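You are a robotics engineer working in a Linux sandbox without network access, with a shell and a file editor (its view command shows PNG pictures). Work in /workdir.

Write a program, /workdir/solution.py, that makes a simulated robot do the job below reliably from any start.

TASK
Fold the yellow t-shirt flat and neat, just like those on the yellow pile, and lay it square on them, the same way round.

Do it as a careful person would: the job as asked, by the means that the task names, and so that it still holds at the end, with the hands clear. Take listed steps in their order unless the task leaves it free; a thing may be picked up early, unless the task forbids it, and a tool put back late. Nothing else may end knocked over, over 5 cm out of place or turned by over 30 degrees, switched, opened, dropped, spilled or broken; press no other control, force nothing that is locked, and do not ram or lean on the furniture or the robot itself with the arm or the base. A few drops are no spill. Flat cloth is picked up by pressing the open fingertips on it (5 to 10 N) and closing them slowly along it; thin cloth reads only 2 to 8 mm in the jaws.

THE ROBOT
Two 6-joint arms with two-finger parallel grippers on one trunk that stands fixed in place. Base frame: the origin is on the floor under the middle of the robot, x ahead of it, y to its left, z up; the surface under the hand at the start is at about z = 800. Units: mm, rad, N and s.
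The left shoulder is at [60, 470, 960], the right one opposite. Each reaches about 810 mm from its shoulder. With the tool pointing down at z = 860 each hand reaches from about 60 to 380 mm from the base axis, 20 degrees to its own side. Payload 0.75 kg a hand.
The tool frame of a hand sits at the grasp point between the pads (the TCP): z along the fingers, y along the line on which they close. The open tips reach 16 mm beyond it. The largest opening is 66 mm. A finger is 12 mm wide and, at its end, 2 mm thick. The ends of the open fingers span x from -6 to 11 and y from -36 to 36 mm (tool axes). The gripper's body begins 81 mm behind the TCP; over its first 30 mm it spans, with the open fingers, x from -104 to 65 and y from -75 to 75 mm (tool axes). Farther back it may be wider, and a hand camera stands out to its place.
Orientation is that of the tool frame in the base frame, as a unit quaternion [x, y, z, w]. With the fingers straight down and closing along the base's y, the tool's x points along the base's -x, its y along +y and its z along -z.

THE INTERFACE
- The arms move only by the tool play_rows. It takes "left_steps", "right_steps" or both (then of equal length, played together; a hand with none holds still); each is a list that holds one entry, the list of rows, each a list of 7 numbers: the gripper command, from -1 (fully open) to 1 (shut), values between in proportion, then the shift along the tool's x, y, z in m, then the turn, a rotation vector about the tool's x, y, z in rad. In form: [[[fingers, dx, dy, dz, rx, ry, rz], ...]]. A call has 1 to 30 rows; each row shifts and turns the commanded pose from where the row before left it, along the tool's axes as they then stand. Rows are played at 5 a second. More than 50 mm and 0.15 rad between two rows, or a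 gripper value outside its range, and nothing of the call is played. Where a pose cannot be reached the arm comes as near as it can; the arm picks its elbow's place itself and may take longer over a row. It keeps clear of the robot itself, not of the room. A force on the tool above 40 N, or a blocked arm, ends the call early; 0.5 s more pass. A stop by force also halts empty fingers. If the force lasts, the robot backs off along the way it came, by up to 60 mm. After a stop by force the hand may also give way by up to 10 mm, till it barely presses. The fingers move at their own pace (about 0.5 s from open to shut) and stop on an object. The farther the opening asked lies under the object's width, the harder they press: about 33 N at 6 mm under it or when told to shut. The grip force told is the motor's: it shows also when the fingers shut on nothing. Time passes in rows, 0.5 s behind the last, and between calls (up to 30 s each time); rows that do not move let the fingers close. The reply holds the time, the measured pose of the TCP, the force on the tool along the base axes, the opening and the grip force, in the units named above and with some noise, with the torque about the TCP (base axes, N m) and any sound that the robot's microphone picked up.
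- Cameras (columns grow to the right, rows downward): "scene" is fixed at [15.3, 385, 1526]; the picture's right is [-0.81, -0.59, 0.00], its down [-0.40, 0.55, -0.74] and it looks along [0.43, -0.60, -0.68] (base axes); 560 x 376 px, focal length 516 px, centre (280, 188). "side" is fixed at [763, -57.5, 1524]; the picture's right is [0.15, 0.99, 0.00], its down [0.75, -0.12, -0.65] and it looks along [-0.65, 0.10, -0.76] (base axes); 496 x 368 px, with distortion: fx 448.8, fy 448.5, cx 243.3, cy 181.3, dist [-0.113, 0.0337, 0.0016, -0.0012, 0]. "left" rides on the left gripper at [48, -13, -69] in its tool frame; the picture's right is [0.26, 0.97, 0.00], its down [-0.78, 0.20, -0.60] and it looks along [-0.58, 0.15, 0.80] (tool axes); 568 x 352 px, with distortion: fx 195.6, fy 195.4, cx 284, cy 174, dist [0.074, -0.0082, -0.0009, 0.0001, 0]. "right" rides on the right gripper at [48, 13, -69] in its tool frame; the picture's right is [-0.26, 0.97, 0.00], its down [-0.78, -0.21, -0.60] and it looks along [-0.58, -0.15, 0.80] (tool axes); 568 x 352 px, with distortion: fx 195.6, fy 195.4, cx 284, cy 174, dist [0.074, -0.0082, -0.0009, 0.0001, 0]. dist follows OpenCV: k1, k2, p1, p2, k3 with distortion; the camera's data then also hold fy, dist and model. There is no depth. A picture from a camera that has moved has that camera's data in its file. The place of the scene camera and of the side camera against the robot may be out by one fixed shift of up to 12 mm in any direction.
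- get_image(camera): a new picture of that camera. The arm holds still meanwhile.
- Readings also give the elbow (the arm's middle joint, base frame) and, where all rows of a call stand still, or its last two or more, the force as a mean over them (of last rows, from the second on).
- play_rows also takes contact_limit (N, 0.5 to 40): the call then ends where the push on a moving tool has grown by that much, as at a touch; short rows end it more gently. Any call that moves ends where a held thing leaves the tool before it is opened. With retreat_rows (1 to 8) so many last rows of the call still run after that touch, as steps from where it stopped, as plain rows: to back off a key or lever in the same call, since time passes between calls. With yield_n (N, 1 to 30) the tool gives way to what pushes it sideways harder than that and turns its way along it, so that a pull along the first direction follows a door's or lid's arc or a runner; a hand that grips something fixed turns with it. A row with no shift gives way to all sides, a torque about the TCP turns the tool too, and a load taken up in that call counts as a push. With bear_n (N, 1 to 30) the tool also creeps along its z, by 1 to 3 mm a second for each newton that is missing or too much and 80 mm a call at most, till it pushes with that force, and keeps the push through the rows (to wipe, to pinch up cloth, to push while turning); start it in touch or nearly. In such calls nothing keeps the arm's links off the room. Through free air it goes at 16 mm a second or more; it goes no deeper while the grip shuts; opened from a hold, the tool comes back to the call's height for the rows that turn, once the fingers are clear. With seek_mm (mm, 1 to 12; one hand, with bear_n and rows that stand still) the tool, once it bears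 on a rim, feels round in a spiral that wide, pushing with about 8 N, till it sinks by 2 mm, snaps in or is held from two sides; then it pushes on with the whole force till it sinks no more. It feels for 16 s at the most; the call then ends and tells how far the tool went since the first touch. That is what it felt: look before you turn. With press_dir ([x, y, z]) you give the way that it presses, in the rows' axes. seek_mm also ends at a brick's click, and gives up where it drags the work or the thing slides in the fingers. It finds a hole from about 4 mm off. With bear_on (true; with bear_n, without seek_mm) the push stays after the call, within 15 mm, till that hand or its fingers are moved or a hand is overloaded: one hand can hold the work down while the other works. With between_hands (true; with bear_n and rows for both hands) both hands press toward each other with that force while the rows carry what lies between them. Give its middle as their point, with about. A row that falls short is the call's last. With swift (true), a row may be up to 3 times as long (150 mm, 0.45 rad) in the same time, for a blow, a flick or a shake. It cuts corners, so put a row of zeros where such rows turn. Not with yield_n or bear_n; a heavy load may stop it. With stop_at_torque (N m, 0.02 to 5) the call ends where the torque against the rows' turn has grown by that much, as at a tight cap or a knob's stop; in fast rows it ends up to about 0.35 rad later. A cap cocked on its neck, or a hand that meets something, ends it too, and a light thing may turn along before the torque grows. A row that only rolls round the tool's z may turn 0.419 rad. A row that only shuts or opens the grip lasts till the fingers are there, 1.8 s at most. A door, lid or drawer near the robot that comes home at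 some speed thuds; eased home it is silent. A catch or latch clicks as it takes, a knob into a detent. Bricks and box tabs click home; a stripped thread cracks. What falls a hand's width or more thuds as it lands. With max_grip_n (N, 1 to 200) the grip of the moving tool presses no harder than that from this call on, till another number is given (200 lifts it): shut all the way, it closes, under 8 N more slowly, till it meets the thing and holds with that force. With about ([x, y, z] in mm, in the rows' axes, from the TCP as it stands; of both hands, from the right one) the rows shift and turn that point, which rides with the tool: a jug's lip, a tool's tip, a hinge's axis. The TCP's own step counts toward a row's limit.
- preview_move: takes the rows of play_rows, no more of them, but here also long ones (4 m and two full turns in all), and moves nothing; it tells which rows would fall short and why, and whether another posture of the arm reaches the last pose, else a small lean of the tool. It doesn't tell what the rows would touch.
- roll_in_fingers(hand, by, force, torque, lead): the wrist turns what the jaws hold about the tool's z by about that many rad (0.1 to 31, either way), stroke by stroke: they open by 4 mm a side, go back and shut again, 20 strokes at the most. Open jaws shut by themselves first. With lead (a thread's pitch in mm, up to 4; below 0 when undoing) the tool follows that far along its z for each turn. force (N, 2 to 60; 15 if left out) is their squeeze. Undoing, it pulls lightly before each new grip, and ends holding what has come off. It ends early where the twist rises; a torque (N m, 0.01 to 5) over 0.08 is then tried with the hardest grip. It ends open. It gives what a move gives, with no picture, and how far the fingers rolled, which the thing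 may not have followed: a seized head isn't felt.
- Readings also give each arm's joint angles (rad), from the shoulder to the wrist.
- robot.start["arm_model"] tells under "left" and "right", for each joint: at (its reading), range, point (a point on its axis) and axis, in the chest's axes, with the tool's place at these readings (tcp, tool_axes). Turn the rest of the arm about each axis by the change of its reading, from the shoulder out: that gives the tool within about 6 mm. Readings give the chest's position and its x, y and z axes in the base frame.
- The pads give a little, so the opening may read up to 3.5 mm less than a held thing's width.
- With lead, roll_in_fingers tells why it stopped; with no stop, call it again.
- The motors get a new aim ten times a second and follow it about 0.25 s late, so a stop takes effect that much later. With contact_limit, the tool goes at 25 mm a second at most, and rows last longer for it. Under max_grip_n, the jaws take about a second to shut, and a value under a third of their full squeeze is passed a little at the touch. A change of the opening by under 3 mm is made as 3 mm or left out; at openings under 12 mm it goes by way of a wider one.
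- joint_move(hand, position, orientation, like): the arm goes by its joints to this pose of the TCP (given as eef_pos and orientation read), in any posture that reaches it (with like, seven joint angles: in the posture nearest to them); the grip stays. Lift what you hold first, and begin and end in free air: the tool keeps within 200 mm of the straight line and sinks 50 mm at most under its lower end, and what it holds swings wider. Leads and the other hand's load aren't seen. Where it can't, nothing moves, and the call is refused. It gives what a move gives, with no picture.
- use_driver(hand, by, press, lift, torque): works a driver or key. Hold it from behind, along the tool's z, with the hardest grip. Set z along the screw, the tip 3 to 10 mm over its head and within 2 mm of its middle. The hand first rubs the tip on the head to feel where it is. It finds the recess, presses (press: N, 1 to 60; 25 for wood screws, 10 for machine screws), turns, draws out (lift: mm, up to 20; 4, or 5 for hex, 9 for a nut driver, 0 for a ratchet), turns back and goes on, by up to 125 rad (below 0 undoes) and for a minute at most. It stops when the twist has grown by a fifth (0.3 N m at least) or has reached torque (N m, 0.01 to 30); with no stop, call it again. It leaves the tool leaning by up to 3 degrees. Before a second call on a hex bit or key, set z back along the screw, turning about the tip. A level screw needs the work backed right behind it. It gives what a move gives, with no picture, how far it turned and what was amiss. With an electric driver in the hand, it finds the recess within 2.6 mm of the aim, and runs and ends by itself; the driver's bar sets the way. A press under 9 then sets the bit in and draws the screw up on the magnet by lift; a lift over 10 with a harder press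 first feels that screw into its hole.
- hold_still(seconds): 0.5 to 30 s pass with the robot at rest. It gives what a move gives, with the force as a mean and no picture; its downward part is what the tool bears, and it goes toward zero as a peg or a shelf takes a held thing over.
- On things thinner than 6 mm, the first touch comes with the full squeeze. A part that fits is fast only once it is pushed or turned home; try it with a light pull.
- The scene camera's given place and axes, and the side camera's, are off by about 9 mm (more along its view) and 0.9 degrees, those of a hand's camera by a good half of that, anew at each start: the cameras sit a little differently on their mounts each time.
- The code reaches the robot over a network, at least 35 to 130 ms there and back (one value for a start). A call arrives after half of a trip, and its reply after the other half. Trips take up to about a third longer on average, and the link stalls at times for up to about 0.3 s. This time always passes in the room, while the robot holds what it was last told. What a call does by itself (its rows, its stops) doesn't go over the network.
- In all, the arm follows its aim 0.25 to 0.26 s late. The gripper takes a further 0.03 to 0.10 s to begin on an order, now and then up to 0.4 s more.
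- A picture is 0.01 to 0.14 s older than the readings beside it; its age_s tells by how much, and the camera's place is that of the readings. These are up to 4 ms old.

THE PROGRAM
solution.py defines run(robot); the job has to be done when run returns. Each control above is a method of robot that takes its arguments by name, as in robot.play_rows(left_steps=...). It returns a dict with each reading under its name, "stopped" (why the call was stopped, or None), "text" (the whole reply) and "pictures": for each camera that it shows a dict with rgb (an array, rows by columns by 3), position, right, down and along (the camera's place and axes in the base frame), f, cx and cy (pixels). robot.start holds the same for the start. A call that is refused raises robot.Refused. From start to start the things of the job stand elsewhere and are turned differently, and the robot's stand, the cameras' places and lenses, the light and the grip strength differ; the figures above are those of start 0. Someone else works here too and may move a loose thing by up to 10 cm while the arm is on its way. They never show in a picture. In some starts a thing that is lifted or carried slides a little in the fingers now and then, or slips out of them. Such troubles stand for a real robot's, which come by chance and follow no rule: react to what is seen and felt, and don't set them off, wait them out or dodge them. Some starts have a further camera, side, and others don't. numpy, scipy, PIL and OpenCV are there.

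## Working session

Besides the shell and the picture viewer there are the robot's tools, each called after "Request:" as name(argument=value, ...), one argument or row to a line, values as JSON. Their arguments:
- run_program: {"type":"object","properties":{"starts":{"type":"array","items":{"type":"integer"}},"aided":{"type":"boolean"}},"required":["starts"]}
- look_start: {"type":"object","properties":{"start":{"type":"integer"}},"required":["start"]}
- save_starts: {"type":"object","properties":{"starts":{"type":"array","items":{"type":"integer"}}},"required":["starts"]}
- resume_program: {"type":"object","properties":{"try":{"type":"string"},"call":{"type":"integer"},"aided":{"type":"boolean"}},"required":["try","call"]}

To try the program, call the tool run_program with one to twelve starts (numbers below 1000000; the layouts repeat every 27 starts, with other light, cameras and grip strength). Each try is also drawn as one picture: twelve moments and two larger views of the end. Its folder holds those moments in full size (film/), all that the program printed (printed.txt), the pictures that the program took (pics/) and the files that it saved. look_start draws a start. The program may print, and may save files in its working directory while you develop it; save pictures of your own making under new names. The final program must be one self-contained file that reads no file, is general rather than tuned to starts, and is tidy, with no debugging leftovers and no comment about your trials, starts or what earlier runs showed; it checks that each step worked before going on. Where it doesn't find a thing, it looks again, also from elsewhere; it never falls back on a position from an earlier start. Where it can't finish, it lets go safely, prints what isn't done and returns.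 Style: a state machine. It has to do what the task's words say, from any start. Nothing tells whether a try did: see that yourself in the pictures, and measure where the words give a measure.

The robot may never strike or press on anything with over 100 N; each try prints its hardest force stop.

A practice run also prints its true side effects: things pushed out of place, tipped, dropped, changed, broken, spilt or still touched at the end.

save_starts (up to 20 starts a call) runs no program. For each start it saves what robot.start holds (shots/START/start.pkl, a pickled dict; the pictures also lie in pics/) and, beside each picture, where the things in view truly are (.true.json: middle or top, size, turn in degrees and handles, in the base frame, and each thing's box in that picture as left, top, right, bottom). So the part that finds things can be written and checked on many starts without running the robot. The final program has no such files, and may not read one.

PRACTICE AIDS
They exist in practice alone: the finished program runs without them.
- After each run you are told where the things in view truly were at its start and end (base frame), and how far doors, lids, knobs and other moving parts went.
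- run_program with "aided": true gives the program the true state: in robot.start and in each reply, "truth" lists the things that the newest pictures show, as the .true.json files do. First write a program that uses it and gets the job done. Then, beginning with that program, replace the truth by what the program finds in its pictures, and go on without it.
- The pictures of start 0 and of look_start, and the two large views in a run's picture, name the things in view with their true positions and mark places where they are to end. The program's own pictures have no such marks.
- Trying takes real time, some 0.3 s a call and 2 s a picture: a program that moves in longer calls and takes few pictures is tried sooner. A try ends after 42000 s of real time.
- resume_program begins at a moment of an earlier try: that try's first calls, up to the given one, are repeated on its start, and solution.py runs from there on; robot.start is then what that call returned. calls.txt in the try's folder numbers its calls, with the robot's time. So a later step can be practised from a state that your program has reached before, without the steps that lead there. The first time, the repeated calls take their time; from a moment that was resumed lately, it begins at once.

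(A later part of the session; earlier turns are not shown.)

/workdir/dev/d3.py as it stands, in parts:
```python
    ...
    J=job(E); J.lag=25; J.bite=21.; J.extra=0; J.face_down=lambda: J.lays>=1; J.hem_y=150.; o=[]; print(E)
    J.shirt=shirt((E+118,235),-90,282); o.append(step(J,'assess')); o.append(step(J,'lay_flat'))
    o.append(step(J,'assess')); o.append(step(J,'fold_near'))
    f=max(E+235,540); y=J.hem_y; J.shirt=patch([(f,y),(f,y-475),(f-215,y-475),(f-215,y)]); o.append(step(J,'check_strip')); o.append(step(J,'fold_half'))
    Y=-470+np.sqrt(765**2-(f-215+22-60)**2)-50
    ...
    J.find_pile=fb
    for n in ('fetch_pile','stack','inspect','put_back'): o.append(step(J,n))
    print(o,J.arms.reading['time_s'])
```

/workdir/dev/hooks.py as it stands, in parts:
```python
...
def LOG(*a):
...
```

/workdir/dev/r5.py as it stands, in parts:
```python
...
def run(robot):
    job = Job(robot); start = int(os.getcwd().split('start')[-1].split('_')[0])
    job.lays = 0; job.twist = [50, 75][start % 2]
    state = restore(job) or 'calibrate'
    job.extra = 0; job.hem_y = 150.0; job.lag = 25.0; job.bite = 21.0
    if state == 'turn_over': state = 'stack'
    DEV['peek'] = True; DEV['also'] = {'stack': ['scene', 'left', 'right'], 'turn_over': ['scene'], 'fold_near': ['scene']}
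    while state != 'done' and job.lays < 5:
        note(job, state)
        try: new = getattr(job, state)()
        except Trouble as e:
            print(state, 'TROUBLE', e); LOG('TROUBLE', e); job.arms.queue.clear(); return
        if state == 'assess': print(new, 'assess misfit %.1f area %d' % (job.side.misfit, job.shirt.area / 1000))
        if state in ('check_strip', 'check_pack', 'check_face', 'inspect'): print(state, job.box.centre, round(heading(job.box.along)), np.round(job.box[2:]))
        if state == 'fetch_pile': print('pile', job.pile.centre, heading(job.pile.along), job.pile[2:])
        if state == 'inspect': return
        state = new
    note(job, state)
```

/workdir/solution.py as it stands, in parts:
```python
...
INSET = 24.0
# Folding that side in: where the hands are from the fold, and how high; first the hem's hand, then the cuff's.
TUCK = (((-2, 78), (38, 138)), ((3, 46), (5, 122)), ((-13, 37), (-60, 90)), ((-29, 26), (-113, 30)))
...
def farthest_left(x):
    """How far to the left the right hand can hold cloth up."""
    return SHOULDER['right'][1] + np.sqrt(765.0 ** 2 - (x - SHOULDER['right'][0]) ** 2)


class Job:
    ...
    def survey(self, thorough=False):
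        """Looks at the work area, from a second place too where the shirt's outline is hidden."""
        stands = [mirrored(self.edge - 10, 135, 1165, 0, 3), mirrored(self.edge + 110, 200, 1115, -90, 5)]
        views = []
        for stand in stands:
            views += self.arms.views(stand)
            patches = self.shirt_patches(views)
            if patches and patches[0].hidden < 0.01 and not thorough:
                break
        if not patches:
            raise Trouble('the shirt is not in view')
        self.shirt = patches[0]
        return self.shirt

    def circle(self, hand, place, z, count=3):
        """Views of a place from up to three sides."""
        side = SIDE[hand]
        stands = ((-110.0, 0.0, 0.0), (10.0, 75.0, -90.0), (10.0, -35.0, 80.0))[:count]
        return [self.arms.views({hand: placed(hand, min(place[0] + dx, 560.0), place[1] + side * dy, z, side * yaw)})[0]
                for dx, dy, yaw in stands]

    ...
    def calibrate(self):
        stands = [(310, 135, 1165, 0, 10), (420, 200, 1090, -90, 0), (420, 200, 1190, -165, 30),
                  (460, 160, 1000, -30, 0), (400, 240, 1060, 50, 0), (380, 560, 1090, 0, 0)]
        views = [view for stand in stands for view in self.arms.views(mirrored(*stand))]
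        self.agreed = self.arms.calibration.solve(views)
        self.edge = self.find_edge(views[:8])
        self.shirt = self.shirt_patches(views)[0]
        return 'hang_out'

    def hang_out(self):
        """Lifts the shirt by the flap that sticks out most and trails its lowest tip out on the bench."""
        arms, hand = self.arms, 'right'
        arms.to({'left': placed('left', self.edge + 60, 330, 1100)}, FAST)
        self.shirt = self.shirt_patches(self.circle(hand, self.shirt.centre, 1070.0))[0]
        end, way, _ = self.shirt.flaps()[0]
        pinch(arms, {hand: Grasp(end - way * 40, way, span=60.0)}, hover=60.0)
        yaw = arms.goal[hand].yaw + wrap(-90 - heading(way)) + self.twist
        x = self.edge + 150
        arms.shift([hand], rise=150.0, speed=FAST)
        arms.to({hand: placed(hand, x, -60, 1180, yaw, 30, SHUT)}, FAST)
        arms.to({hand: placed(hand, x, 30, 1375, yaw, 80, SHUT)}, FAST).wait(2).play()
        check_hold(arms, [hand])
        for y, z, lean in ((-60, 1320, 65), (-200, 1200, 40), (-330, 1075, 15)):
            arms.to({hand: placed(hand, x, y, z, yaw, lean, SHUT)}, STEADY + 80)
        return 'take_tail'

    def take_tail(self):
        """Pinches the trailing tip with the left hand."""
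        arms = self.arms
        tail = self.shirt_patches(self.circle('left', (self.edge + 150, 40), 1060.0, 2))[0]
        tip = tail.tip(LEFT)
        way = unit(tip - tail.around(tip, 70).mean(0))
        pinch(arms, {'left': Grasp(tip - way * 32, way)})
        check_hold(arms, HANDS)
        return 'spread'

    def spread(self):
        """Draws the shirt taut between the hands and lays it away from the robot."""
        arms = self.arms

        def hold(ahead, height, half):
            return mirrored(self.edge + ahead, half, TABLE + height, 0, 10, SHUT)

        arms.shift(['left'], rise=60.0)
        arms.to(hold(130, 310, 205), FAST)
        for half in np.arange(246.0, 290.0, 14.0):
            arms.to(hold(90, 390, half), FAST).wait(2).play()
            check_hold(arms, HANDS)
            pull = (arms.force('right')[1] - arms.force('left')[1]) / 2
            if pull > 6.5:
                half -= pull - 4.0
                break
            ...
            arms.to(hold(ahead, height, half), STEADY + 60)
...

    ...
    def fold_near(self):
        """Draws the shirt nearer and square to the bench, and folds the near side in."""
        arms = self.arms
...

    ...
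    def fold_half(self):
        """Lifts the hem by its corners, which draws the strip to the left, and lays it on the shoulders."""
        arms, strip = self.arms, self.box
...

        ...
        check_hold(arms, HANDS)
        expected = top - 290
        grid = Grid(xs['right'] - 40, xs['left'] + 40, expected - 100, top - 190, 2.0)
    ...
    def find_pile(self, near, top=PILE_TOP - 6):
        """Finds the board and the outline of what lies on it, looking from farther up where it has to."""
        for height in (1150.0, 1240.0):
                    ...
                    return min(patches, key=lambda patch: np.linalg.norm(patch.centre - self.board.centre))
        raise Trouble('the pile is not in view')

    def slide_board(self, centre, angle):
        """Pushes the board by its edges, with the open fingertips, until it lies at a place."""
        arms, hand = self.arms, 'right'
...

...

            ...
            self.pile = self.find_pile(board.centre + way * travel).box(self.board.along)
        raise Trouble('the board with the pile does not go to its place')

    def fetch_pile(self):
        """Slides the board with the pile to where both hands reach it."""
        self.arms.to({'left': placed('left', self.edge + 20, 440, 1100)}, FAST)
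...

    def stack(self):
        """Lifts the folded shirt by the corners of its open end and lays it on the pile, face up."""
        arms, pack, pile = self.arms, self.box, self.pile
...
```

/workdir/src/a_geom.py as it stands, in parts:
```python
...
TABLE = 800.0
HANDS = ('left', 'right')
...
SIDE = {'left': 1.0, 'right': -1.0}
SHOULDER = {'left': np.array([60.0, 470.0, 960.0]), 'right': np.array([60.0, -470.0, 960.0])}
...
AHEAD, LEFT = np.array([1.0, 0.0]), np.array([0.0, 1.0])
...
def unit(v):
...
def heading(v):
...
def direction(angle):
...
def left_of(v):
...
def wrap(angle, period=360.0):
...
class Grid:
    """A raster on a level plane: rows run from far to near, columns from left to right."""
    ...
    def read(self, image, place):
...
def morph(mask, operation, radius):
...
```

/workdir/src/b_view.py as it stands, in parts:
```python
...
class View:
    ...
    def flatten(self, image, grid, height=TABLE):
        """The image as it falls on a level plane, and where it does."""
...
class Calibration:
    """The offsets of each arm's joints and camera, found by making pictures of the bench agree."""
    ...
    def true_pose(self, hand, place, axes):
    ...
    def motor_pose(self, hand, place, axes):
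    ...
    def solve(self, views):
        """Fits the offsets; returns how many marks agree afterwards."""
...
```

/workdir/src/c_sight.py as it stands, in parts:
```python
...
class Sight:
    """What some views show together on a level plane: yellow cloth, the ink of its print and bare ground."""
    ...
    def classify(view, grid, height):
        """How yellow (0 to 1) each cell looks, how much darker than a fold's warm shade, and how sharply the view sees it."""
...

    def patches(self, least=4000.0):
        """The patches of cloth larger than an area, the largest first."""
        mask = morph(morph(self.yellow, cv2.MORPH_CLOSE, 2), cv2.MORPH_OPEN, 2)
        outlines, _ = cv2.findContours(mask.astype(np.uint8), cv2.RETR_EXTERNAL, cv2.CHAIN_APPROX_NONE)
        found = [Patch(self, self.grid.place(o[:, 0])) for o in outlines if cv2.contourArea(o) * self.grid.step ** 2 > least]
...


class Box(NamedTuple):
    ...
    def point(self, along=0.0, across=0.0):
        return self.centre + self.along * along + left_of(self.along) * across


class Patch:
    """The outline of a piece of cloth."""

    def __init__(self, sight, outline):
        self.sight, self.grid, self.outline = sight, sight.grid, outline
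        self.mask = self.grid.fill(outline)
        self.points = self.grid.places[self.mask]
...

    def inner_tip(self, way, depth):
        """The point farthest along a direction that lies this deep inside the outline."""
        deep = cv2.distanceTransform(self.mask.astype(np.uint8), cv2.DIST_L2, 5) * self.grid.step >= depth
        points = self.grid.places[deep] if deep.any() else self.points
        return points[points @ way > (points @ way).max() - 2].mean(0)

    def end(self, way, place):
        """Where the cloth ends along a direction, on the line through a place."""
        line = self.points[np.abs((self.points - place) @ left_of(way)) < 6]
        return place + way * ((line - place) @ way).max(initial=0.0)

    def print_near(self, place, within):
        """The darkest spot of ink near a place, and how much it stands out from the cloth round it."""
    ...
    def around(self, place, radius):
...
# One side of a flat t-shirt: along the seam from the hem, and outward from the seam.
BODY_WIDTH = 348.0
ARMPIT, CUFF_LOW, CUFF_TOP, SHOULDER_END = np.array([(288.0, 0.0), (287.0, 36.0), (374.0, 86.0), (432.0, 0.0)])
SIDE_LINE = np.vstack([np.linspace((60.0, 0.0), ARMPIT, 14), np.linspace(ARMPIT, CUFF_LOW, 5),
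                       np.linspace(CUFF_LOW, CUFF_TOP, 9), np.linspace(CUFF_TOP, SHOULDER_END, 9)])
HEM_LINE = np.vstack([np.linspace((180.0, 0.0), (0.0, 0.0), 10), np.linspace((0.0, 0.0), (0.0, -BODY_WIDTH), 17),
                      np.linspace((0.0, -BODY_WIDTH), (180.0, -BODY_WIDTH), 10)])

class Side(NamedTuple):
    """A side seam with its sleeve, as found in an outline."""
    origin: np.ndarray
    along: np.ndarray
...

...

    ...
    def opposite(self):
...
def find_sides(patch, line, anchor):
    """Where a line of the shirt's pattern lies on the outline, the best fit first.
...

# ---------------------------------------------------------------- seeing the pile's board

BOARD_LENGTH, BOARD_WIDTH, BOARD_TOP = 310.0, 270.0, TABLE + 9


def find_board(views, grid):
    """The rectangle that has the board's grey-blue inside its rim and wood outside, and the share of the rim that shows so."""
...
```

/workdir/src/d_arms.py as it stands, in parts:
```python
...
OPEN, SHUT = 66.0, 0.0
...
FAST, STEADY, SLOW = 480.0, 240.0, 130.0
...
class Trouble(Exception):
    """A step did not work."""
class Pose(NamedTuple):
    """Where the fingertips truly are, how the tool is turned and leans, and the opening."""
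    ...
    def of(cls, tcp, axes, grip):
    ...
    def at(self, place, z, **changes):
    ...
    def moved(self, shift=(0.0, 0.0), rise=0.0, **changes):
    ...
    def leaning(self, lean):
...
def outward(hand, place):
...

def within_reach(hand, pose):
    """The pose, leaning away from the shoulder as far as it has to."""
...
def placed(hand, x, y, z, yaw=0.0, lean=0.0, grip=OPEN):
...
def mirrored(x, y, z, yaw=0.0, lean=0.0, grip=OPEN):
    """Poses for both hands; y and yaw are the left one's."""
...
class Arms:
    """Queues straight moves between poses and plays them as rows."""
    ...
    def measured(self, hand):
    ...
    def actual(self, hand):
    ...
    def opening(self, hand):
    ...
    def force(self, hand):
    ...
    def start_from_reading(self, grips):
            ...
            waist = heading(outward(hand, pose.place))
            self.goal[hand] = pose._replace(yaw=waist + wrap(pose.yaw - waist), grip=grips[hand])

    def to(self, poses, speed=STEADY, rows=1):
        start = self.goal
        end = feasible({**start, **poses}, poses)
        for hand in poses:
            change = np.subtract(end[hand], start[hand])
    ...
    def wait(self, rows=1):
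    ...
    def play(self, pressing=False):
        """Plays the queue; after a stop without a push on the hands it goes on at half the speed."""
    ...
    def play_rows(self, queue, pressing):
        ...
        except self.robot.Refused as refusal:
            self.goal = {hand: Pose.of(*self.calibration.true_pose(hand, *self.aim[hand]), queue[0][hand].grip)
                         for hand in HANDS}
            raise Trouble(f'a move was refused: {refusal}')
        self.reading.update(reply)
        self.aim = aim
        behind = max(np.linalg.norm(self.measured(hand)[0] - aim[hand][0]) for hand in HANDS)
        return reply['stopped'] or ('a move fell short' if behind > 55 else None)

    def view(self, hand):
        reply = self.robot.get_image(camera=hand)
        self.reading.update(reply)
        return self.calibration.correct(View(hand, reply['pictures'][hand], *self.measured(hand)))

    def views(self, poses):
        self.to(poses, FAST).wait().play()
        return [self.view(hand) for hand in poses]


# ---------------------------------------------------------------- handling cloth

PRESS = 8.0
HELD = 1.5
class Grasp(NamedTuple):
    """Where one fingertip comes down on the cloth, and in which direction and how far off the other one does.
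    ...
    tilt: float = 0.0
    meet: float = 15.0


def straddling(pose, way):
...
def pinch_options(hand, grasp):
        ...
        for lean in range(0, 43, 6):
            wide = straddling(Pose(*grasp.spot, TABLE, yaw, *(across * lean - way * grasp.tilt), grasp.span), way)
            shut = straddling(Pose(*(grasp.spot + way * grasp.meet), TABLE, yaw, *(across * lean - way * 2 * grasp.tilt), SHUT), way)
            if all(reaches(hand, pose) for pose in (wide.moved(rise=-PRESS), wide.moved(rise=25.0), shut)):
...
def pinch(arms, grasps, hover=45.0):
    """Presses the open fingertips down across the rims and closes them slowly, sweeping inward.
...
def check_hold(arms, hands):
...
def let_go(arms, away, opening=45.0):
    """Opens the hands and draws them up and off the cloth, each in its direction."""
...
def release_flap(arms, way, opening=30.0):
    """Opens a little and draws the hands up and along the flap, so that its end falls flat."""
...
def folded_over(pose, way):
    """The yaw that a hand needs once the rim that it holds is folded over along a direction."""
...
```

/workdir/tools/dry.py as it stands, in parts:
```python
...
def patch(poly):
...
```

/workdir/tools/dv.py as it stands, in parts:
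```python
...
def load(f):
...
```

View /workdir/view/a.png

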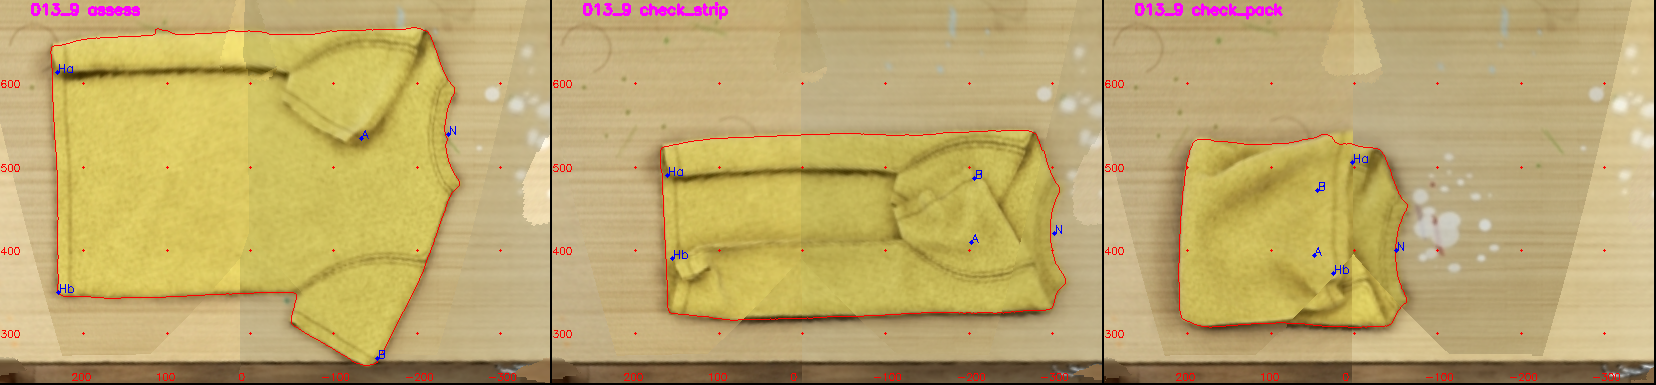

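```bash
cd /workdir && cp -r src /tmp/src_020 && python3 - <<'E'
import re
def sub(path, old, new, count=1):
    s=open(path).read(); assert old in s, (path, old); open(path,'w').write(s.replace(old,new,count))

# ---- sight
sub('src/c_sight.py','''    def inner_tip(self, way, depth):
        """The point farthest along a direction that lies this deep inside the outline."""
        deep = cv2.distanceTransform(self.mask.astype(np.uint8), cv2.DIST_L2, 5) * self.grid.step >= depth
        points = self.grid.places[deep] if deep.any() else self.points
        return points[points @ way > (points @ way).max() - 2].mean(0)

''','''    def profile(self, way, place, offsets):
        """How far the cloth reaches from a place along a direction, on lines so far to the left of it."""
        ahead, aside = np.array([way, left_of(way)]) @ (self.outline - place).T
        return np.array([ahead[np.abs(aside - offset) < 2.5].max(initial=0.0) for offset in offsets])

''')
sub('src/c_sight.py','''        line = self.points[np.abs((self.points - place) @ left_of(way)) < 6]
        return place + way * ((line - place) @ way).max(initial=0.0)
''','''        return place + way * self.profile(way, place, (-4.0, 0.0, 4.0)).max()
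''')
sub('src/c_sight.py','''

class Side(NamedTuple):''','''# The collar's end of the outline: from the middle of the neck sideways, and outward.
COLLAR_LINE = np.array([(0.0, 0.0), (37.0, 6.0), (56.0, 17.0), (74.0, 2.0), (90.0, -4.0)])


class Side(NamedTuple):''')
sub('src/c_sight.py','''

# ---------------------------------------------------------------- seeing the pile's board
''','''

def find_neck(patch, way, place):
    """The middle of the collar where the cloth ends beyond a place, and how far the outline is from a collar's."""
    sideways = np.arange(-84.0, 85.0, 3.0)
    collar = np.interp(np.abs(sideways), *COLLAR_LINE.T)
    fits = []
    for shift in np.arange(-45.0, 46.0, 3.0):
        rest = patch.profile(way, place, sideways + shift) - collar
        slope, level = np.polyfit(sideways, rest, 1)
        fits.append((np.std(rest - np.clip(slope, -0.15, 0.15) * sideways), shift, level))
    misfit, shift, level = min(fits)
    return place + way * level + left_of(way) * shift, misfit


# ---------------------------------------------------------------- seeing the pile's board
''')
sub('src/c_sight.py','''        return self.centre + self.along * along + left_of(self.along) * across
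''','''        return self.centre + self.along * along + left_of(self.along) * across

    def local(self, places):
        return (places - self.centre) @ np.array([self.along, left_of(self.along)]).T

    def beyond(self, places):
        """How far places lie outside the rectangle."""
        return (np.abs(self.local(places)) - (self.length / 2, self.width / 2)).max(-1)
''')
sub('src/c_sight.py','''    def patches(self, least=4000.0):
        """The patches of cloth larger than an area, the largest first."""
        mask = morph(morph(self.yellow, cv2.MORPH_CLOSE, 2), cv2.MORPH_OPEN, 2)
''','''    def patches(self, least=4000.0, outside=None):
        """The patches of cloth larger than an area, the largest first; a rectangle may be left out."""
        mask = self.yellow if outside is None else self.yellow & (outside.beyond(self.grid.places) > 0)
        mask = morph(morph(mask, cv2.MORPH_CLOSE, 2), cv2.MORPH_OPEN, 2)
''')

# ---- arms
sub('src/d_arms.py','''            self.goal[hand] = pose._replace(yaw=waist + wrap(pose.yaw - waist), grip=grips[hand])
''','''            self.goal[hand] = pose._replace(yaw=waist + wrap(pose.yaw - waist), grip=grips[hand])
        self.reached = self.goal

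    def forget_queue(self):
        self.queue, self.goal = [], self.reached
''')
sub('src/d_arms.py','''            self.goal = {hand: Pose.of(*self.calibration.true_pose(hand, *self.aim[hand]), queue[0][hand].grip)
                         for hand in HANDS}
            raise Trouble(f'a move was refused: {refusal}')
        self.reading.update(reply)
        self.aim = aim
        behind = max(np.linalg.norm(self.measured(hand)[0] - aim[hand][0]) for hand in HANDS)
        return reply['stopped'] or ('a move fell short' if behind > 55 else None)
''','''            raise Trouble(f'a move was refused: {refusal}')
        self.reading.update(reply)
        self.aim, self.reached = aim, queue[-1]
        if reply['stopped']:
            return reply['stopped']
        if max(np.linalg.norm(self.measured(hand)[0] - aim[hand][0]) for hand in HANDS) > 55:
            return 'a move fell short'
        for hand in HANDS:
            self.trim(hand)
        return None

    def trim(self, hand):
        """Takes up an offset of the command that shows while the hand is free in the air."""
        (place, axes), wanted = self.measured(hand), self.calibration.motor_pose(hand, *self.reached[hand].frame)
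        shift, rotation = place - wanted[0], axes @ wanted[1].T
        free = self.reached[hand].z > TABLE + 100 and np.linalg.norm(self.force(hand)) < 13
        if free and (np.linalg.norm(shift) > 22 or Rotation.from_matrix(rotation).magnitude() > 0.15):
            self.aim[hand] = self.aim[hand][0] + shift, rotation @ self.aim[hand][1]
''')
sub('src/d_arms.py','''    meet: float = 15.0
''','''    meet: float = 15.0
    floor: float = TABLE
''')
sub('src/d_arms.py','Pose(*grasp.spot, TABLE, yaw','Pose(*grasp.spot, grasp.floor, yaw')
sub('src/d_arms.py','Pose(*(grasp.spot + way * grasp.meet), TABLE, yaw, *(across * lean - way * 2 * grasp.tilt), SHUT), way)','Pose(*(grasp.spot + way * grasp.meet), grasp.floor, yaw,\n                                   *(across * lean - way * 2 * grasp.tilt), SHUT), way)')
sub('src/d_arms.py','''def within_reach(hand, pose):''','''def can_pinch(hand, place):
    return np.linalg.norm(place - SHOULDER[hand][:2]) < 715


def comfortable(hand, place, yaw):
    """The nearest yaw that the wrist allows at a place."""
    waist = heading(outward(hand, place))
    return waist + np.clip(wrap(yaw - waist), -140, 140)


def within_reach(hand, pose):''')
E
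cat > src/e_job.py <<'E'


# ---------------------------------------------------------------- the job

FOLDED_WIDTH, FOLDED_LENGTH = 215.0, 244.0
FLAP = (BODY_WIDTH - FOLDED_WIDTH) / 2
PILE_TOP = TABLE + 50
TIME_LIMIT, MOST_TROUBLES = 900.0, 16

# Where the hands hold a side (in its own axes), and how far inside the side folds they hold an end.
CORNER_HOLD, CUFF_HOLD = np.array([20.0, -26.0]), CUFF_TOP - (7.0, 29.0)
INSET = 24.0
# Laying a shirt that hangs by one side; first the hem's hand, then the cuff's.
# Drawing it over the bench: how far the hands are short of where it lies flat, and how high.
DRAW = (((320, 520), (320, 520)), ((530, 495), (530, 495)), ((520, 370), (520, 370)), ((375, 270), (375, 270)),
        ((210, 165), (205, 200)), ((51, 140), (96, 215)))
# Folding that side in: how far the hands are beyond the fold, and how high.
TUCK = (((-2, 78), (38, 138)), ((3, 46), (5, 122)), ((-13, 37), (-60, 90)), ((-29, 26), (-113, 30)))
# Laying the folded shirt: the hands' distance from its fold and their height, as shares of its length, and how far it is over.
LAY = ((0.02, 0.97, 0.5), (0.28, 0.8, 0.6), (0.58, 0.55, 0.72), (0.84, 0.3, 0.85), (1.0, 0.13, 0.95))


def farthest_left(x):
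    """How far to the left the right hand can hold cloth up."""
    return SHOULDER['right'][1] + np.sqrt(765.0 ** 2 - (x - SHOULDER['right'][0]) ** 2)


def skew_of(along):
    """How far a shirt is turned from lying across the bench with its collar to the right."""
    return wrap(heading(along) + 90)


class Job:
    """The state machine: each state is a method that returns the next one's name, or raises Trouble."""

    def __init__(self, robot):
        self.arms = Arms(robot)
        self.edge = None
        self.shirt = self.box = self.side = self.cuff = None
        self.board = self.home = self.pile = None
        self.tucked = self.fetched = self.stacked = False
        self.lays = self.troubles = 0
        self.missed = []

    def run(self):
        state = 'calibrate'
        while state != 'done':
            state = self.step(state)

    def step(self, state):
        if state != 'give_up' and not self.stacked and self.arms.reading['time_s'] > TIME_LIMIT:
            return 'give_up'
        try:
            return getattr(self, state)()
        except Trouble as trouble:
            print(f'{state}: {trouble}')
            self.arms.forget_queue()
            self.troubles += 1
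            return 'recover' if self.troubles < MOST_TROUBLES else 'give_up'

    # ------------------------------------------------------------ looking

    def survey(self, thorough=False):
        """Looks at the work area, from a second place too where the shirt's outline is hidden."""
        views = []
        for stand in (mirrored(self.edge - 10, 135, 1165, 0, 3), mirrored(self.edge + 110, 200, 1115, -90, 5)):
            views += self.arms.views(stand)
            patches = self.shirt_patches(views)
            if patches and patches[0].hidden < 0.01 and not thorough:
                break
        return self.find_shirt(views)

    def circle(self, hand, place, z, count=3):
        """Views of a place from up to three sides."""
        side = SIDE[hand]
        stands = ((-110.0, 0.0, 0.0), (10.0, 75.0, -90.0), (10.0, -35.0, 80.0))[:count]
        return [self.arms.views({hand: placed(hand, min(place[0] + dx, 560.0), place[1] + side * dy, z, side * yaw)})[0]
                for dx, dy, yaw in stands]

    def shirt_patches(self, views):
        """The cloth on the bench, leaving out the pile and what it hides."""
        pile = Box(self.board.point(0.0, -60.0), self.board.along, BOARD_LENGTH + 80, BOARD_WIDTH + 90)
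        return Sight(views, Grid(self.edge - 40, self.edge + 540, -520, 460, 2.0)).patches(outside=pile)

    def find_shirt(self, views):
        patches = self.shirt_patches(views)
        if not patches:
            raise Trouble('the shirt is not in view')
        self.shirt = patches[0]
        return self.shirt

    def find_pile(self, near, top=PILE_TOP - 6):
        """Finds the board and the outline of what lies on it, looking from farther up where it has to."""
        self.arms.to({'left': placed('left', self.edge + 20, 440, 1100)}, FAST)
        for height in (1150.0, 1240.0):
            views = self.circle('right', near, height)
            grid = Grid(self.edge - 100, 850, near[1] - 330, near[1] + 330, 2.0)
            board, match = find_board(views, grid)
            patches = Sight(views, grid, top).patches()
            if match > 0.35 and patches:
                self.board = board
                return min(patches, key=lambda patch: np.linalg.norm(patch.centre - board.centre))
        raise Trouble('the pile is not in view')

    def shows_print(self, views, place, height):
        patches = Sight(views, Grid(place[0] - 160, place[0] + 160, place[1] - 160, place[1] + 160, 2.0), height).patches()
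        return bool(patches) and patches[0].print_near(place, 70)[1] > 0.035

    # ------------------------------------------------------------ spreading the shirt

    def calibrate(self):
        """Looks over the bench from many sides: this tells the arms' offsets, the bench's edge, the pile and the shirt."""
        stands = [(310, 135, 1165, 0, 10), (420, 200, 1090, -90, 0), (420, 200, 1190, -165, 30),
                  (460, 160, 1000, -30, 0), (400, 240, 1060, 50, 0), (380, 560, 1090, 0, 0)]
        aside = 25 * (self.troubles % 3)
        views = [view for x, y, z, *turned in stands for view in self.arms.views(mirrored(x, y + aside, z + aside, *turned))]
        self.arms.calibration = Calibration()
        if self.arms.calibration.solve(views) < 300:
            raise Trouble('the pictures of the bench do not agree')
        self.board, match = find_board(views, Grid(250, 850, -900, -250, 2.0))
        if match < 0.35:
            raise Trouble('the pile is not in view')
        self.edge = find_edge(views[:8])
        self.find_shirt(views)
        return 'hang_out'

    def handle(self):
        """Where to pick the crumpled shirt up: a cuff if one is known, else the flap that sticks out most."""
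        shirt, toward = self.shirt, -outward('right', self.shirt.centre)
        flaps = [(end, way) for end, way, _ in shirt.flaps()]
        if self.cuff is not None:
            flaps.sort(key=lambda flap: np.linalg.norm(flap[0] - self.cuff) > 70)
        for end, way in flaps + [(shirt.tip(toward), toward)]:
            spot = end - way * 40
            if can_pinch('right', spot) and spot[0] > self.edge + 10 and all(np.linalg.norm(end - p) > 40 for p in self.missed):
                self.missed.append(end)
                return Grasp(spot, way, span=60.0)
        self.missed = []
        raise Trouble('no part of the shirt is within reach')

    def hang_out(self):
        """Lifts the shirt with the right hand and trails its lowest tip out on the bench."""
        arms, hand = self.arms, 'right'
        arms.to({'left': placed('left', self.edge + 60, 330, 1100)}, FAST)
        self.find_shirt(self.circle(hand, np.minimum(self.shirt.centre, (np.inf, 80.0)), 1070.0))
        grasp = self.handle()
        pinch(arms, {hand: grasp}, hover=60.0)
        self.missed, self.cuff, self.lays = [], None, 0
        x = self.edge + 150
        yaw = comfortable(hand, (x, -120), arms.goal[hand].yaw - 40 - heading(grasp.way))
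        arms.shift([hand], rise=150.0, speed=FAST)
        arms.to({hand: placed(hand, x, -60, 1180, yaw, 30, SHUT)}, FAST)
        arms.to({hand: placed(hand, x, 30, 1375, yaw, 80, SHUT)}, FAST).wait(2).play()
        check_hold(arms, [hand])
        for y, z, lean in ((-60, 1320, 65), (-200, 1200, 40), (-330, 1075, 15)):
            arms.to({hand: placed(hand, x, y, z, yaw, lean, SHUT)}, STEADY + 80)
        return 'take_tail'

    def take_tail(self):
        """Pinches the trailing tip with the left hand."""
        views = self.circle('left', (self.edge + 150, 40), 1060.0, 2)
        check_hold(self.arms, ['right'])
        tail = self.find_shirt(views)
        tip = tail.tip(LEFT)
        way = unit(tip - tail.around(tip, 70).mean(0))
        pinch(self.arms, {'left': Grasp(tip - way * 32, way)})
        check_hold(self.arms, HANDS)
        return 'spread'

    def spread(self):
        """Draws the shirt taut between the hands and lays it away from the robot."""
        arms = self.arms

        def hold(ahead, height, half):
            return mirrored(self.edge + ahead, half, TABLE + height, 0, 10, SHUT)

        arms.shift(['left'], rise=60.0)
        arms.to(hold(130, 310, 205), FAST)
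        for half in np.arange(246.0, 290.0, 14.0):
            arms.to(hold(90, 390, half), FAST).wait(2).play()
            check_hold(arms, HANDS)
            pull = (arms.force('right')[1] - arms.force('left')[1]) / 2
            if pull > 6.5:
                half -= pull - 4.0
                break
        for ahead, height in ((-25, 365), (100, 255), (255, 160), (365, 32)):
            arms.to(hold(ahead, height, half), STEADY + 60)
        let_go(arms, {hand: LEFT * SIDE[hand] for hand in HANDS}).play()
        return 'assess'

    def free_sides(self):
        """The sides of the shirt that lie free, by their sleeve's outline or else by the hem's."""
        sides = [side for side in find_sides(self.shirt, SIDE_LINE, ARMPIT[0]) if side.misfit < 8]
        hem = find_sides(self.shirt, HEM_LINE, 180.0)[0]
        if hem.misfit < 9:
            sides += [hem, hem.opposite()]
        return sides

    def assess(self):
        """Looks how the shirt lies and picks the step that brings it on."""
        self.survey(thorough=self.tucked)
        tucked, self.tucked = self.tucked, False
        sides = self.free_sides()
        handy = [side for side in sides if -100 < skew_of(side.along) < 120
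                 and can_pinch('left', side.place(CORNER_HOLD)) and can_pinch('right', side.place(CUFF_HOLD))]
        if not handy or self.lays > 5:
            self.cuff = min((side.place(CUFF_TOP) for side in sides), key=lambda cuff: cuff[0] + cuff[1], default=None)
            return 'hang_out'
        self.side = handy[0]
        return 'fold_near' if tucked and self.lies_smooth() else 'lay_flat'

    def pinch_side(self):
        """Takes a side by its hem corner and its cuff, and returns these spots."""
        shirt, side = self.shirt, self.side
        corner = shirt.tip(unit(side.out - side.along), side.origin, 70)
        cuff = shirt.tip(unit(side.out + 0.22 * side.along), side.place(CUFF_TOP - (30, 0)), 100)
        way = unit(cuff - shirt.around(cuff, 50).mean(0))
        depth = np.clip((self.edge + 12 - cuff[0]) / max(-way[0], 0.1), 30, 55)
        skew = skew_of(side.along)
        toward_hem = int(np.sign(left_of(side.out) @ -side.along))
        return pinch(self.arms, {'left': Grasp(corner + side.place(CORNER_HOLD) - side.origin, side.out, skew - 90,
                                               askew=tuple(sorted((-20 * toward_hem, 90 * toward_hem)))),
                                 'right': Grasp(cuff - way * depth, way, skew + (90 if skew < 45 else -90))})

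    def lay_flat(self):
        """Hangs the shirt by one side and draws it over the bench; if it comes to lie face down, that side is folded in."""
        arms = self.arms
        self.lays += 1
        self.pinch_side()
        yaws = {hand: arms.goal[hand].yaw - skew_of(self.side.along) for hand in HANDS}
        fold = min(self.edge + 376, 712.0)
        side = Side(np.array([fold + FLAP, 188.0]), -LEFT, AHEAD, 0.0)
        flat = dict(zip(HANDS, side.place([CORNER_HOLD, CUFF_HOLD])))
        ahead = left_of(unit(flat['right'] - flat['left']))

        def drawn(row):
            return {hand: Pose(*(flat[hand] - ahead * short), TABLE + height, yaws[hand], 20.0, 0.0, SHUT)
                    for hand, (short, height) in zip(HANDS, row)}

        arms.shift(HANDS, rise=70.0)
        arms.to(drawn([(280, 290)] * 2), FAST).to(drawn(DRAW[0]), FAST).wait(2).play()
        check_hold(arms, HANDS)
        for row in DRAW[1:]:
            arms.to(drawn(row), STEADY + 60)
        arms.wait().play()
        check_hold(arms, HANDS)
        face_up = self.shows_print([arms.view(hand) for hand in HANDS], side.place(PRINT), TABLE + 10)
        for row in TUCK[:2] if face_up else TUCK:
            arms.to({hand: Pose(fold + beyond, flat[hand][1], TABLE + height, yaws[hand], 30.0, 0.0, SHUT)
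                     for hand, (beyond, height) in zip(HANDS, row)}, STEADY, 2)
        arms.wait().play()
        check_hold(arms, HANDS)
        release_flap(arms, AHEAD if face_up else -AHEAD).play()
        self.tucked = not face_up
        return 'assess'

    # ------------------------------------------------------------ folding

    def far_fold(self):
        """The far fold as a side: its end at the hem and its direction; its misfit tells how crooked it is."""
        side, along = self.side, np.arange(30.0, 410.0, 10.0)
        depth = self.shirt.profile(-side.out, side.origin, along * (left_of(-side.out) @ side.along))
        slope, level = np.polyfit(along, depth, 1)
        way = unit(side.along - slope * side.out)
        return Side(side.place((0.0, -level)), way, left_of(way), np.abs(depth - level - slope * along).max())

    def neck_inset(self, fold):
        """How far the neck is from the far fold, and how far the outline there is from a collar's."""
        neck, misfit = find_neck(self.shirt, fold.along, fold.place((380.0, -FOLDED_WIDTH / 2)))
        return -fold.local(neck)[1], misfit

    def lies_smooth(self):
        """Whether the outline is that of a flat shirt whose far side is folded in as far as it should be."""
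        fold = self.far_fold()
        inset, collar = self.neck_inset(fold)
        depths = -fold.local(self.side.place([(0.0, 0.0), ARMPIT]))[:, 1]
        hem = self.shirt.profile(-fold.along, fold.place((60.0, 0.0)), np.arange(15.0, depths[0] - 12, 5.0))
        slant = np.ptp(hem) if len(hem) else np.inf
        LOG('   smooth', np.round([self.side.misfit, skew_of(fold.along), fold.misfit, inset, collar, *depths, slant, self.shirt.box(fold.along).length], 1))
        return (abs(skew_of(fold.along)) < 25 and fold.misfit < 18 and collar < 7 and abs(inset - FOLDED_WIDTH / 2 - 5) < 24
                and np.abs(depths - BODY_WIDTH + FLAP).max() < 40 and slant < 40)

    def fold_near(self):
        """Draws the shirt nearer and square to the bench, and folds the near side in."""
        arms, fold = self.arms, self.far_fold()
        width = np.clip(2 * self.neck_inset(fold)[0] - 6, FOLDED_WIDTH - 3, FOLDED_WIDTH + 9)
        spots = {hand: fold.local(spot) for hand, spot in self.pinch_side().items()}
        far = max(self.edge + 235, 540.0)
        drawn = {hand: Pose(far + spots[hand][1], 130 + spots['left'][0] - spots[hand][0], TABLE + 25 + 20 * (hand == 'right'),
                            arms.goal[hand].yaw - skew_of(fold.along), grip=SHUT) for hand in HANDS}
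        arms.shift(HANDS, rise=32.0)
        arms.to(drawn, STEADY - 60).wait().play()
        check_hold(arms, HANDS)
        flap = {hand: -spots[hand][1] - width for hand in HANDS}
        line = {hand: arms.actual(hand).x + flap[hand] for hand in HANDS}
        for share, height, lean in ((-0.5, 0.6, 0), (0.1, 0.75, -10), (0.65, 0.48, -25), (1.0, 0.0, -30)):
            arms.to({hand: drawn[hand]._replace(x=line[hand] + share * flap[hand], z=TABLE + 27 + height * flap[hand], lean_x=lean,
                                                yaw=folded_over(drawn[hand], AHEAD) if share > 0 else drawn[hand].yaw)
                     for hand in HANDS}, STEADY, 2)
        arms.wait().play()
        check_hold(arms, HANDS)
        release_flap(arms, AHEAD).play()
        return 'check_strip'

    def is_square(self, length, slack):
        """Whether the shirt lies across the bench and fills a rectangle of this length and of the pile's width."""
        box = self.box = self.survey(thorough=True).box(-LEFT)
        LOG('   square', box.centre, np.round([skew_of(box.along), box.length, box.width, 100 * self.shirt.area / box.length / box.width], 1))
        return (abs(box.length - length) < slack and abs(box.width - FOLDED_WIDTH - 5) < 24
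                and self.shirt.area > 0.85 * box.length * box.width and abs(skew_of(box.along)) < 20)

    def check_strip(self):
        return 'fold_half' if self.is_square(BODY_LENGTH, 30) else 'assess'

    def corner(self, way, across):
        """The point of an end of the strip or pack that lies a little inside one of its sides."""
        side = self.shirt.end(across, self.box.centre + way * (self.box.length / 2 - 40))
        return self.shirt.end(way, side - across * INSET)

    def fold_half(self):
        """Lifts the hem by its corners, which draws the strip to the left, and lays it on the shoulders."""
        arms, way, far = self.arms, -self.box.along, left_of(self.box.along)
        spots = pinch(arms, {'left': Grasp(self.corner(way, far) - way * 19, way, 0, 45.0, (0, 0), 6.0, 6.0),
                             'right': Grasp(self.corner(way, -far) - way * 19, way, 0, 45.0, (20, 40), 0.0, 6.0)})
        middle, line = (spots['left'] + spots['right']) / 2, spots['left'] - spots['right']
        xs = {hand: middle[0] + SIDE[hand] * (np.linalg.norm(line) + 3) / 2 for hand in HANDS}
        held = {hand: arms.goal[hand]._replace(yaw=arms.goal[hand].yaw - heading(line)) for hand in HANDS}
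        top = farthest_left(xs['right'])

        def hold(y, height, share):
            return {hand: pose.at((xs[hand], y), TABLE + height, yaw=pose.yaw + share * (folded_over(pose, LEFT) - pose.yaw))
                    for hand, pose in held.items()}

        arms.shift(HANDS, rise=40.0)
        arms.to(hold((middle[1] + top) / 2, 170, 0.3)).to(hold(top, 315, 0.5)).wait().play()
        check_hold(arms, HANDS)
        for back, height, share in ((0, 255, 0.5), (70, 180, 0.6), (130, 125, 0.8)):
            arms.to(hold(top - back, height, share), STEADY - 40)
        arms.wait().play()
        check_hold(arms, HANDS)
        grid = Grid(xs['right'] - 40, xs['left'] + 40, top - 340, top - 160, 2.0)
        seen = Sight([arms.view(hand) for hand in HANDS], grid).patches(1500.0)
        collar = seen[0].outline[:, 1].min() if seen else top - 258
        LOG('   collar', collar, 'expected', top - 258)
        arms.to(hold(collar + 74, 85, 0.9), SLOW + 40).to(hold(collar + 36, 54, 1.0), SLOW).wait().play()
        check_hold(arms, HANDS)
        release_flap(arms, -LEFT).play()
        return 'check_pack'

    def check_pack(self):
        if self.is_square(FOLDED_LENGTH + 3, 24):
            return 'fetch_pile'
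        return 'clear_pile' if self.fetched else 'assess'

    # ------------------------------------------------------------ stacking

    def slide_board(self, centre, angle):
        """Pushes the board by its edges, with the open fingertips, until it lies at a place."""
        arms, hand = self.arms, 'right'
        for _ in range(6):
            board = self.board
            miss, twist = centre - board.centre, wrap(angle - heading(board.along))
            if np.linalg.norm(miss) < 20 and abs(twist) < 14:
                return
            normal, depth = max(((way * sign, size / 2) for way, size in ((board.along, board.length), (left_of(board.along), board.width))
                                 for sign in (1, -1)), key=lambda edge: edge[0] @ miss)
            twist = np.clip(twist, -np.linalg.norm(miss) / 16, np.linalg.norm(miss) / 16)
            slant = np.clip(wrap(heading(miss) - heading(normal) - twist / 2), -20, 20)
            way = direction(heading(normal) + twist / 2 + slant)
            travel = miss @ way
            aside = -depth * np.tan(np.radians(slant)) - 12000 * np.radians(twist) / travel

            def behind(share, gap, height):
                facing = direction(heading(normal) + share * twist)
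                place = board.centre + way * share * travel - facing * (depth + 8 + gap) + left_of(facing) * aside
                return {hand: Pose(*place, TABLE + height, wrap(heading(normal), 180) + share * twist)}

            arms.to(behind(0, 16, 130), FAST).to(behind(0, 16, 30)).to(behind(0, 16, 3), SLOW).to(behind(0, -4, 3), SLOW / 2)
            arms.to(behind(1, -6, 3), SLOW).to(behind(1, 20, 8), SLOW).to(behind(1, 20, 130), FAST).play()
            self.pile = self.find_pile(board.centre + way * travel).box(self.board.along)
        raise Trouble('the board with the pile does not go to its place')

    def fetch_pile(self):
        """Slides the board with the pile to where both hands reach it."""
        self.pile = self.find_pile(self.board.centre).box(self.board.along)
        if not self.fetched:
            self.home, self.fetched = self.board, True
        self.slide_board(np.array([max(self.edge + 90, 400.0), self.shirt.outline[:, 1].min() - 50 - BOARD_WIDTH / 2]), 0.0)
        return 'stack'

    def stack(self):
        """Lifts the folded shirt by the corners of its open end and lays it on the pile, face up."""
        arms, pack, pile = self.arms, self.box, self.pile
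        far = left_of(pack.along)
        near = self.shirt.end(-far, self.corner(pack.along, -far) - pack.along * 38)
        spots = pinch(arms, {'left': Grasp(near + far * 27, -far, -90, 46.0, (0, 0), 10.0, -7.0),
                             'right': Grasp(self.corner(pack.along, far) - pack.along * 31, pack.along, 0, 46.0, (0, 20), 10.0, -7.0)})
        spots = {'left': spots['left'] + far * 5, 'right': spots['right'] - pack.along * 5}
        middle, line = (spots['left'] + spots['right']) / 2, spots['left'] - spots['right']
        hang = pack.length / 2 + (middle - pack.centre) @ pack.along
        fold = pile.point(8 - pack.length / 2, -(middle - pack.centre) @ far)
        twist = wrap(heading(left_of(pile.along)) - heading(line))
        held = dict(arms.goal)

        def hold(place, z, turned, flipped):
            across = direction(heading(line) + twist * turned)
            half = across * (np.linalg.norm(line) / 2 + 6)
            left = held['left'].at(place + half, z, yaw=held['left'].yaw + twist * turned + 180 * flipped)
            right = held['right'].at(place - half, z + 24 * max(flipped - 0.5, 0), yaw=held['right'].yaw + twist * turned)
            return {'left': left.leaning(-across * min(30 + 80 * flipped, 62)),
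                    'right': right.leaning(left_of(across) * 66 * (flipped - 0.45))}

        arms.shift(HANDS, rise=45.0)
        arms.to(hold(middle - pack.along * 45, TABLE + 170, 0.1, 0.3)).to(hold(middle - pack.along * 45, PILE_TOP + hang + 50, 0.3, 0.5))
        arms.to(hold(fold - pile.along * 8, PILE_TOP + hang + 35, 1.0, 0.5), STEADY - 60).wait(2).play()
        check_hold(arms, HANDS)
        for ahead, height, flipped in LAY:
            arms.to(hold(fold + pile.along * ahead * hang, PILE_TOP + height * hang, 1.0, flipped), SLOW + 20)
        arms.wait().play()
        check_hold(arms, HANDS)
        away = unit(left_of(pile.along) + 0.25 * pile.along)
        arms.to({'left': arms.goal['left']._replace(grip=24.0), 'right': arms.goal['right'].moved(pile.along * 12, grip=30.0)}).wait()
        arms.to({'left': arms.goal['left'].moved(away * 50, 8.0), 'right': arms.goal['right'].moved(pile.along * 22, 28.0)}, SLOW)
        arms.to({'left': arms.goal['left'].moved(away * 40, 70.0), 'right': arms.goal['right'].moved(rise=70.0).leaning((0, 0))}).play()
        return 'inspect'

    def inspect(self):
        """Checks that the shirt shows its print and that nothing of it sticks out over the pile's edges."""
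        stack = self.find_pile(self.board.centre, PILE_TOP + 10)
        over = self.pile.beyond(stack.outline).max()
        spot, ink = stack.print_near(self.pile.point(-30.0), 70)
        LOG('   inspect', round(over), self.pile.local(spot), round(ink, 3), self.pile, stack.box(self.pile.along))
        self.stacked = over < 28 and ink > 0.025
        return 'put_back' if self.stacked else 'clear_pile'

    def put_back(self):
        """Slides the board to where it stood."""
        self.find_pile(self.board.centre) if self.troubles else None
        self.slide_board(self.home.centre, heading(self.home.along))
        self.fetched = False
        if not self.stacked:
            return 'assess'
        print('The shirt lies folded on the pile.')
        return 'done'

    # ------------------------------------------------------------ when something went wrong

    def clear_pile(self):
        """Takes the shirt off the pile and the board, so that it can be folded anew."""
        stack = self.find_pile(self.board.centre, PILE_TOP)
        elsewhere = self.shirt_patches(self.arms.views(mirrored(self.edge - 10, 135, 1165, 0, 3)))
        if elsewhere and elsewhere[0].area > 30000 and self.board.beyond(elsewhere[0].outline).min() > 35:
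            return 'put_back'
        beyond = self.board.beyond(stack.outline)
        end = stack.outline[np.argmax(beyond)]
        way = unit(end - stack.around(end, 70).mean(0))
        if beyond.max() > 80 and can_pinch('right', end) and end[0] > self.edge:
            grasp = Grasp(end - way * 32, way)
        else:
            grasp = Grasp(stack.centre, LEFT, span=OPEN, meet=OPEN / 2, floor=PILE_TOP + 8)
        self.arms.to({'left': placed('left', self.edge + 20, 440, 1100)}, FAST)
        pinch(self.arms, {'right': grasp})
        self.arms.shift(['right'], rise=120.0).play()
        self.set_down()
        return 'put_back'

    def set_down(self):
        """Lays what the hands hold in the work area, opens them and raises them."""
        arms = self.arms
        raised = [hand for hand in HANDS if arms.goal[hand].grip == SHUT and arms.opening(hand) >= HELD
                  and arms.actual(hand).z > TABLE + 70]
        carrier = raised[-1] if raised else None
        empty = [hand for hand in HANDS if hand != carrier]
        arms.to({hand: arms.goal[hand].moved(rise=6.0, grip=max(arms.goal[hand].grip, 45.0)) for hand in empty}).wait(2)
        arms.to({hand: arms.goal[hand].moved(rise=max(1010 - arms.goal[hand].z, 0.0)) for hand in empty})
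        arms.to({hand: placed(hand, 330, SIDE[hand] * 420, 1130) for hand in empty}, FAST).play()
        if carrier:
            pose, y = arms.goal[carrier], 90.0 if self.fetched else 0.0
            x, yaw = self.edge + 170, comfortable(carrier, (self.edge + 170, y), pose.yaw)
            arms.to({carrier: pose.at(pose.place, max(pose.z, 1250.0))}, FAST)
            arms.to({carrier: placed(carrier, x, y, 1350, yaw, 70, SHUT)}).wait(2)
            arms.to({carrier: placed(carrier, x, y - 20, TABLE + 110, yaw, 30, SHUT)})
            let_go(arms, {carrier: -outward(carrier, (x, y))}).play()

    def recover(self):
        self.set_down()
        self.tucked = False
        if self.shirt is None:
            return 'calibrate'
        if self.stacked:
            return 'put_back'
        return 'review' if self.fetched else 'assess'

    def review(self):
        """With the pile at hand: goes on if the folded shirt still lies beside it."""
        self.find_pile(self.board.centre)
        beside = self.shirt_patches(self.arms.views(mirrored(self.edge - 10, 135, 1165, 0, 3)))
        return 'check_pack' if beside else 'clear_pile'

    def give_up(self):
        """Lets go, puts the board back if it can, and tells what is left undone."""
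        try:
            self.set_down()
            if self.fetched:
                self.find_pile(self.board.centre)
                self.slide_board(self.home.centre, heading(self.home.along))
                self.fetched = False
        except Trouble as trouble:
            print(f'give_up: {trouble}')
        if not self.stacked:
            print('Not done: the shirt does not lie folded on the pile.')
        if self.fetched:
            print('Not done: the board with the pile is not back in its place.')
        return 'done'


def run(robot):
    Job(robot).run()
E
python3 - <<'E'
def sub(path, old, new, count=1):
    s=open(path).read(); assert old in s, (path, old); open(path,'w').write(s.replace(old,new,count))
sub('/workdir/src/c_sight.py','BODY_WIDTH = 348.0\n','BODY_WIDTH, BODY_LENGTH = 348.0, 482.0\nPRINT = np.array([315.0, -BODY_WIDTH / 2])\n')
sub('/workdir/src/c_sight.py',"seeing the pile's board","seeing the bench and the pile's board")
open('/workdir/src/c_sight.py','a').write('''

def find_edge(views):
    """The x of the bench's near edge: coming from the middle, the first place where the wood ends."""
    grid = Grid(150, 640, -260, 260, 2.0)
    wood = []
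    for view in views:
        light, seen = view.flatten(view.rgb.sum(-1), grid)
        yellow, _, weight = Sight.classify(view, grid, TABLE)
        usable = seen & (yellow < 0.3)
        middle = usable & (weight > 0) & (grid.places[..., 0] > 420)
        if middle.sum() > 500:
            wood.append(np.where(usable, light / np.median(light[middle]), np.nan))
    level = np.ma.median(np.ma.masked_invalid(np.hstack(wood)), axis=1).filled(0)
    drop = np.maximum(level[:-4] - level[4:], 0) / (level[:-4] + 0.1) * (level[:-4] > 0.7)
    row = int(np.argmax(drop > 0.6 * drop.max()))
    row += int(np.argmax(drop[row:row + 6])) + 2
    return float(grid.places[row, 0, 0])
''')
E
```

```text
(no output)
```

```bash
cd /workdir && export OMP_NUM_THREADS=1 && python3 - <<'E'
import json,glob,numpy as np
for s in range(27):
    T={}
    for f in glob.glob(f'shots/{s}/pics/*.true.json'):
        d=json.load(open(f)); d=d if isinstance(d,list) else d.get('things',d)
        for t in d: T.setdefault(t['name'],t)
    o=[]
    for n,t in T.items():
        if any(k in n for k in ('shirt','lever')): continue
        c=t.get('centre'); 
        if c and c[0]<900 and -450<c[1]<620: o.append(f"{n[:12]} {np.array(c,int).tolist()} {np.array(t.get('size',[0]),int).tolist()} {t.get('yaw')}")
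    print(s,' | '.join(o))
E
```

```text
0 unstapled ca [420, 500, 810] [240, 180, 20] 90.0
1 
2 
3 unstapled ca [520, 400, 810] [240, 180, 20] 90.0
4 
5 
6 
7 unstapled ca [420, 500, 810] [240, 180, 20] 90.0
8 unstapled ca [420, 500, 810] [240, 180, 20] 90.0
9 
10 unstapled ca [470, 450, 810] [240, 180, 20] 90.0
11 unstapled ca [420, 450, 810] [240, 180, 20] 90.0
12 unstapled ca [470, 600, 810] [240, 180, 20] 90.0
13 
14 unstapled ca [420, 500, 810] [240, 180, 20] 90.0
15 
16 
17 
18 
19 unstapled ca [470, 450, 810] [240, 180, 20] 90.0
20 
21 
22 
23 unstapled ca [420, 400, 810] [240, 180, 20] 90.0
24 
25 
26 
```

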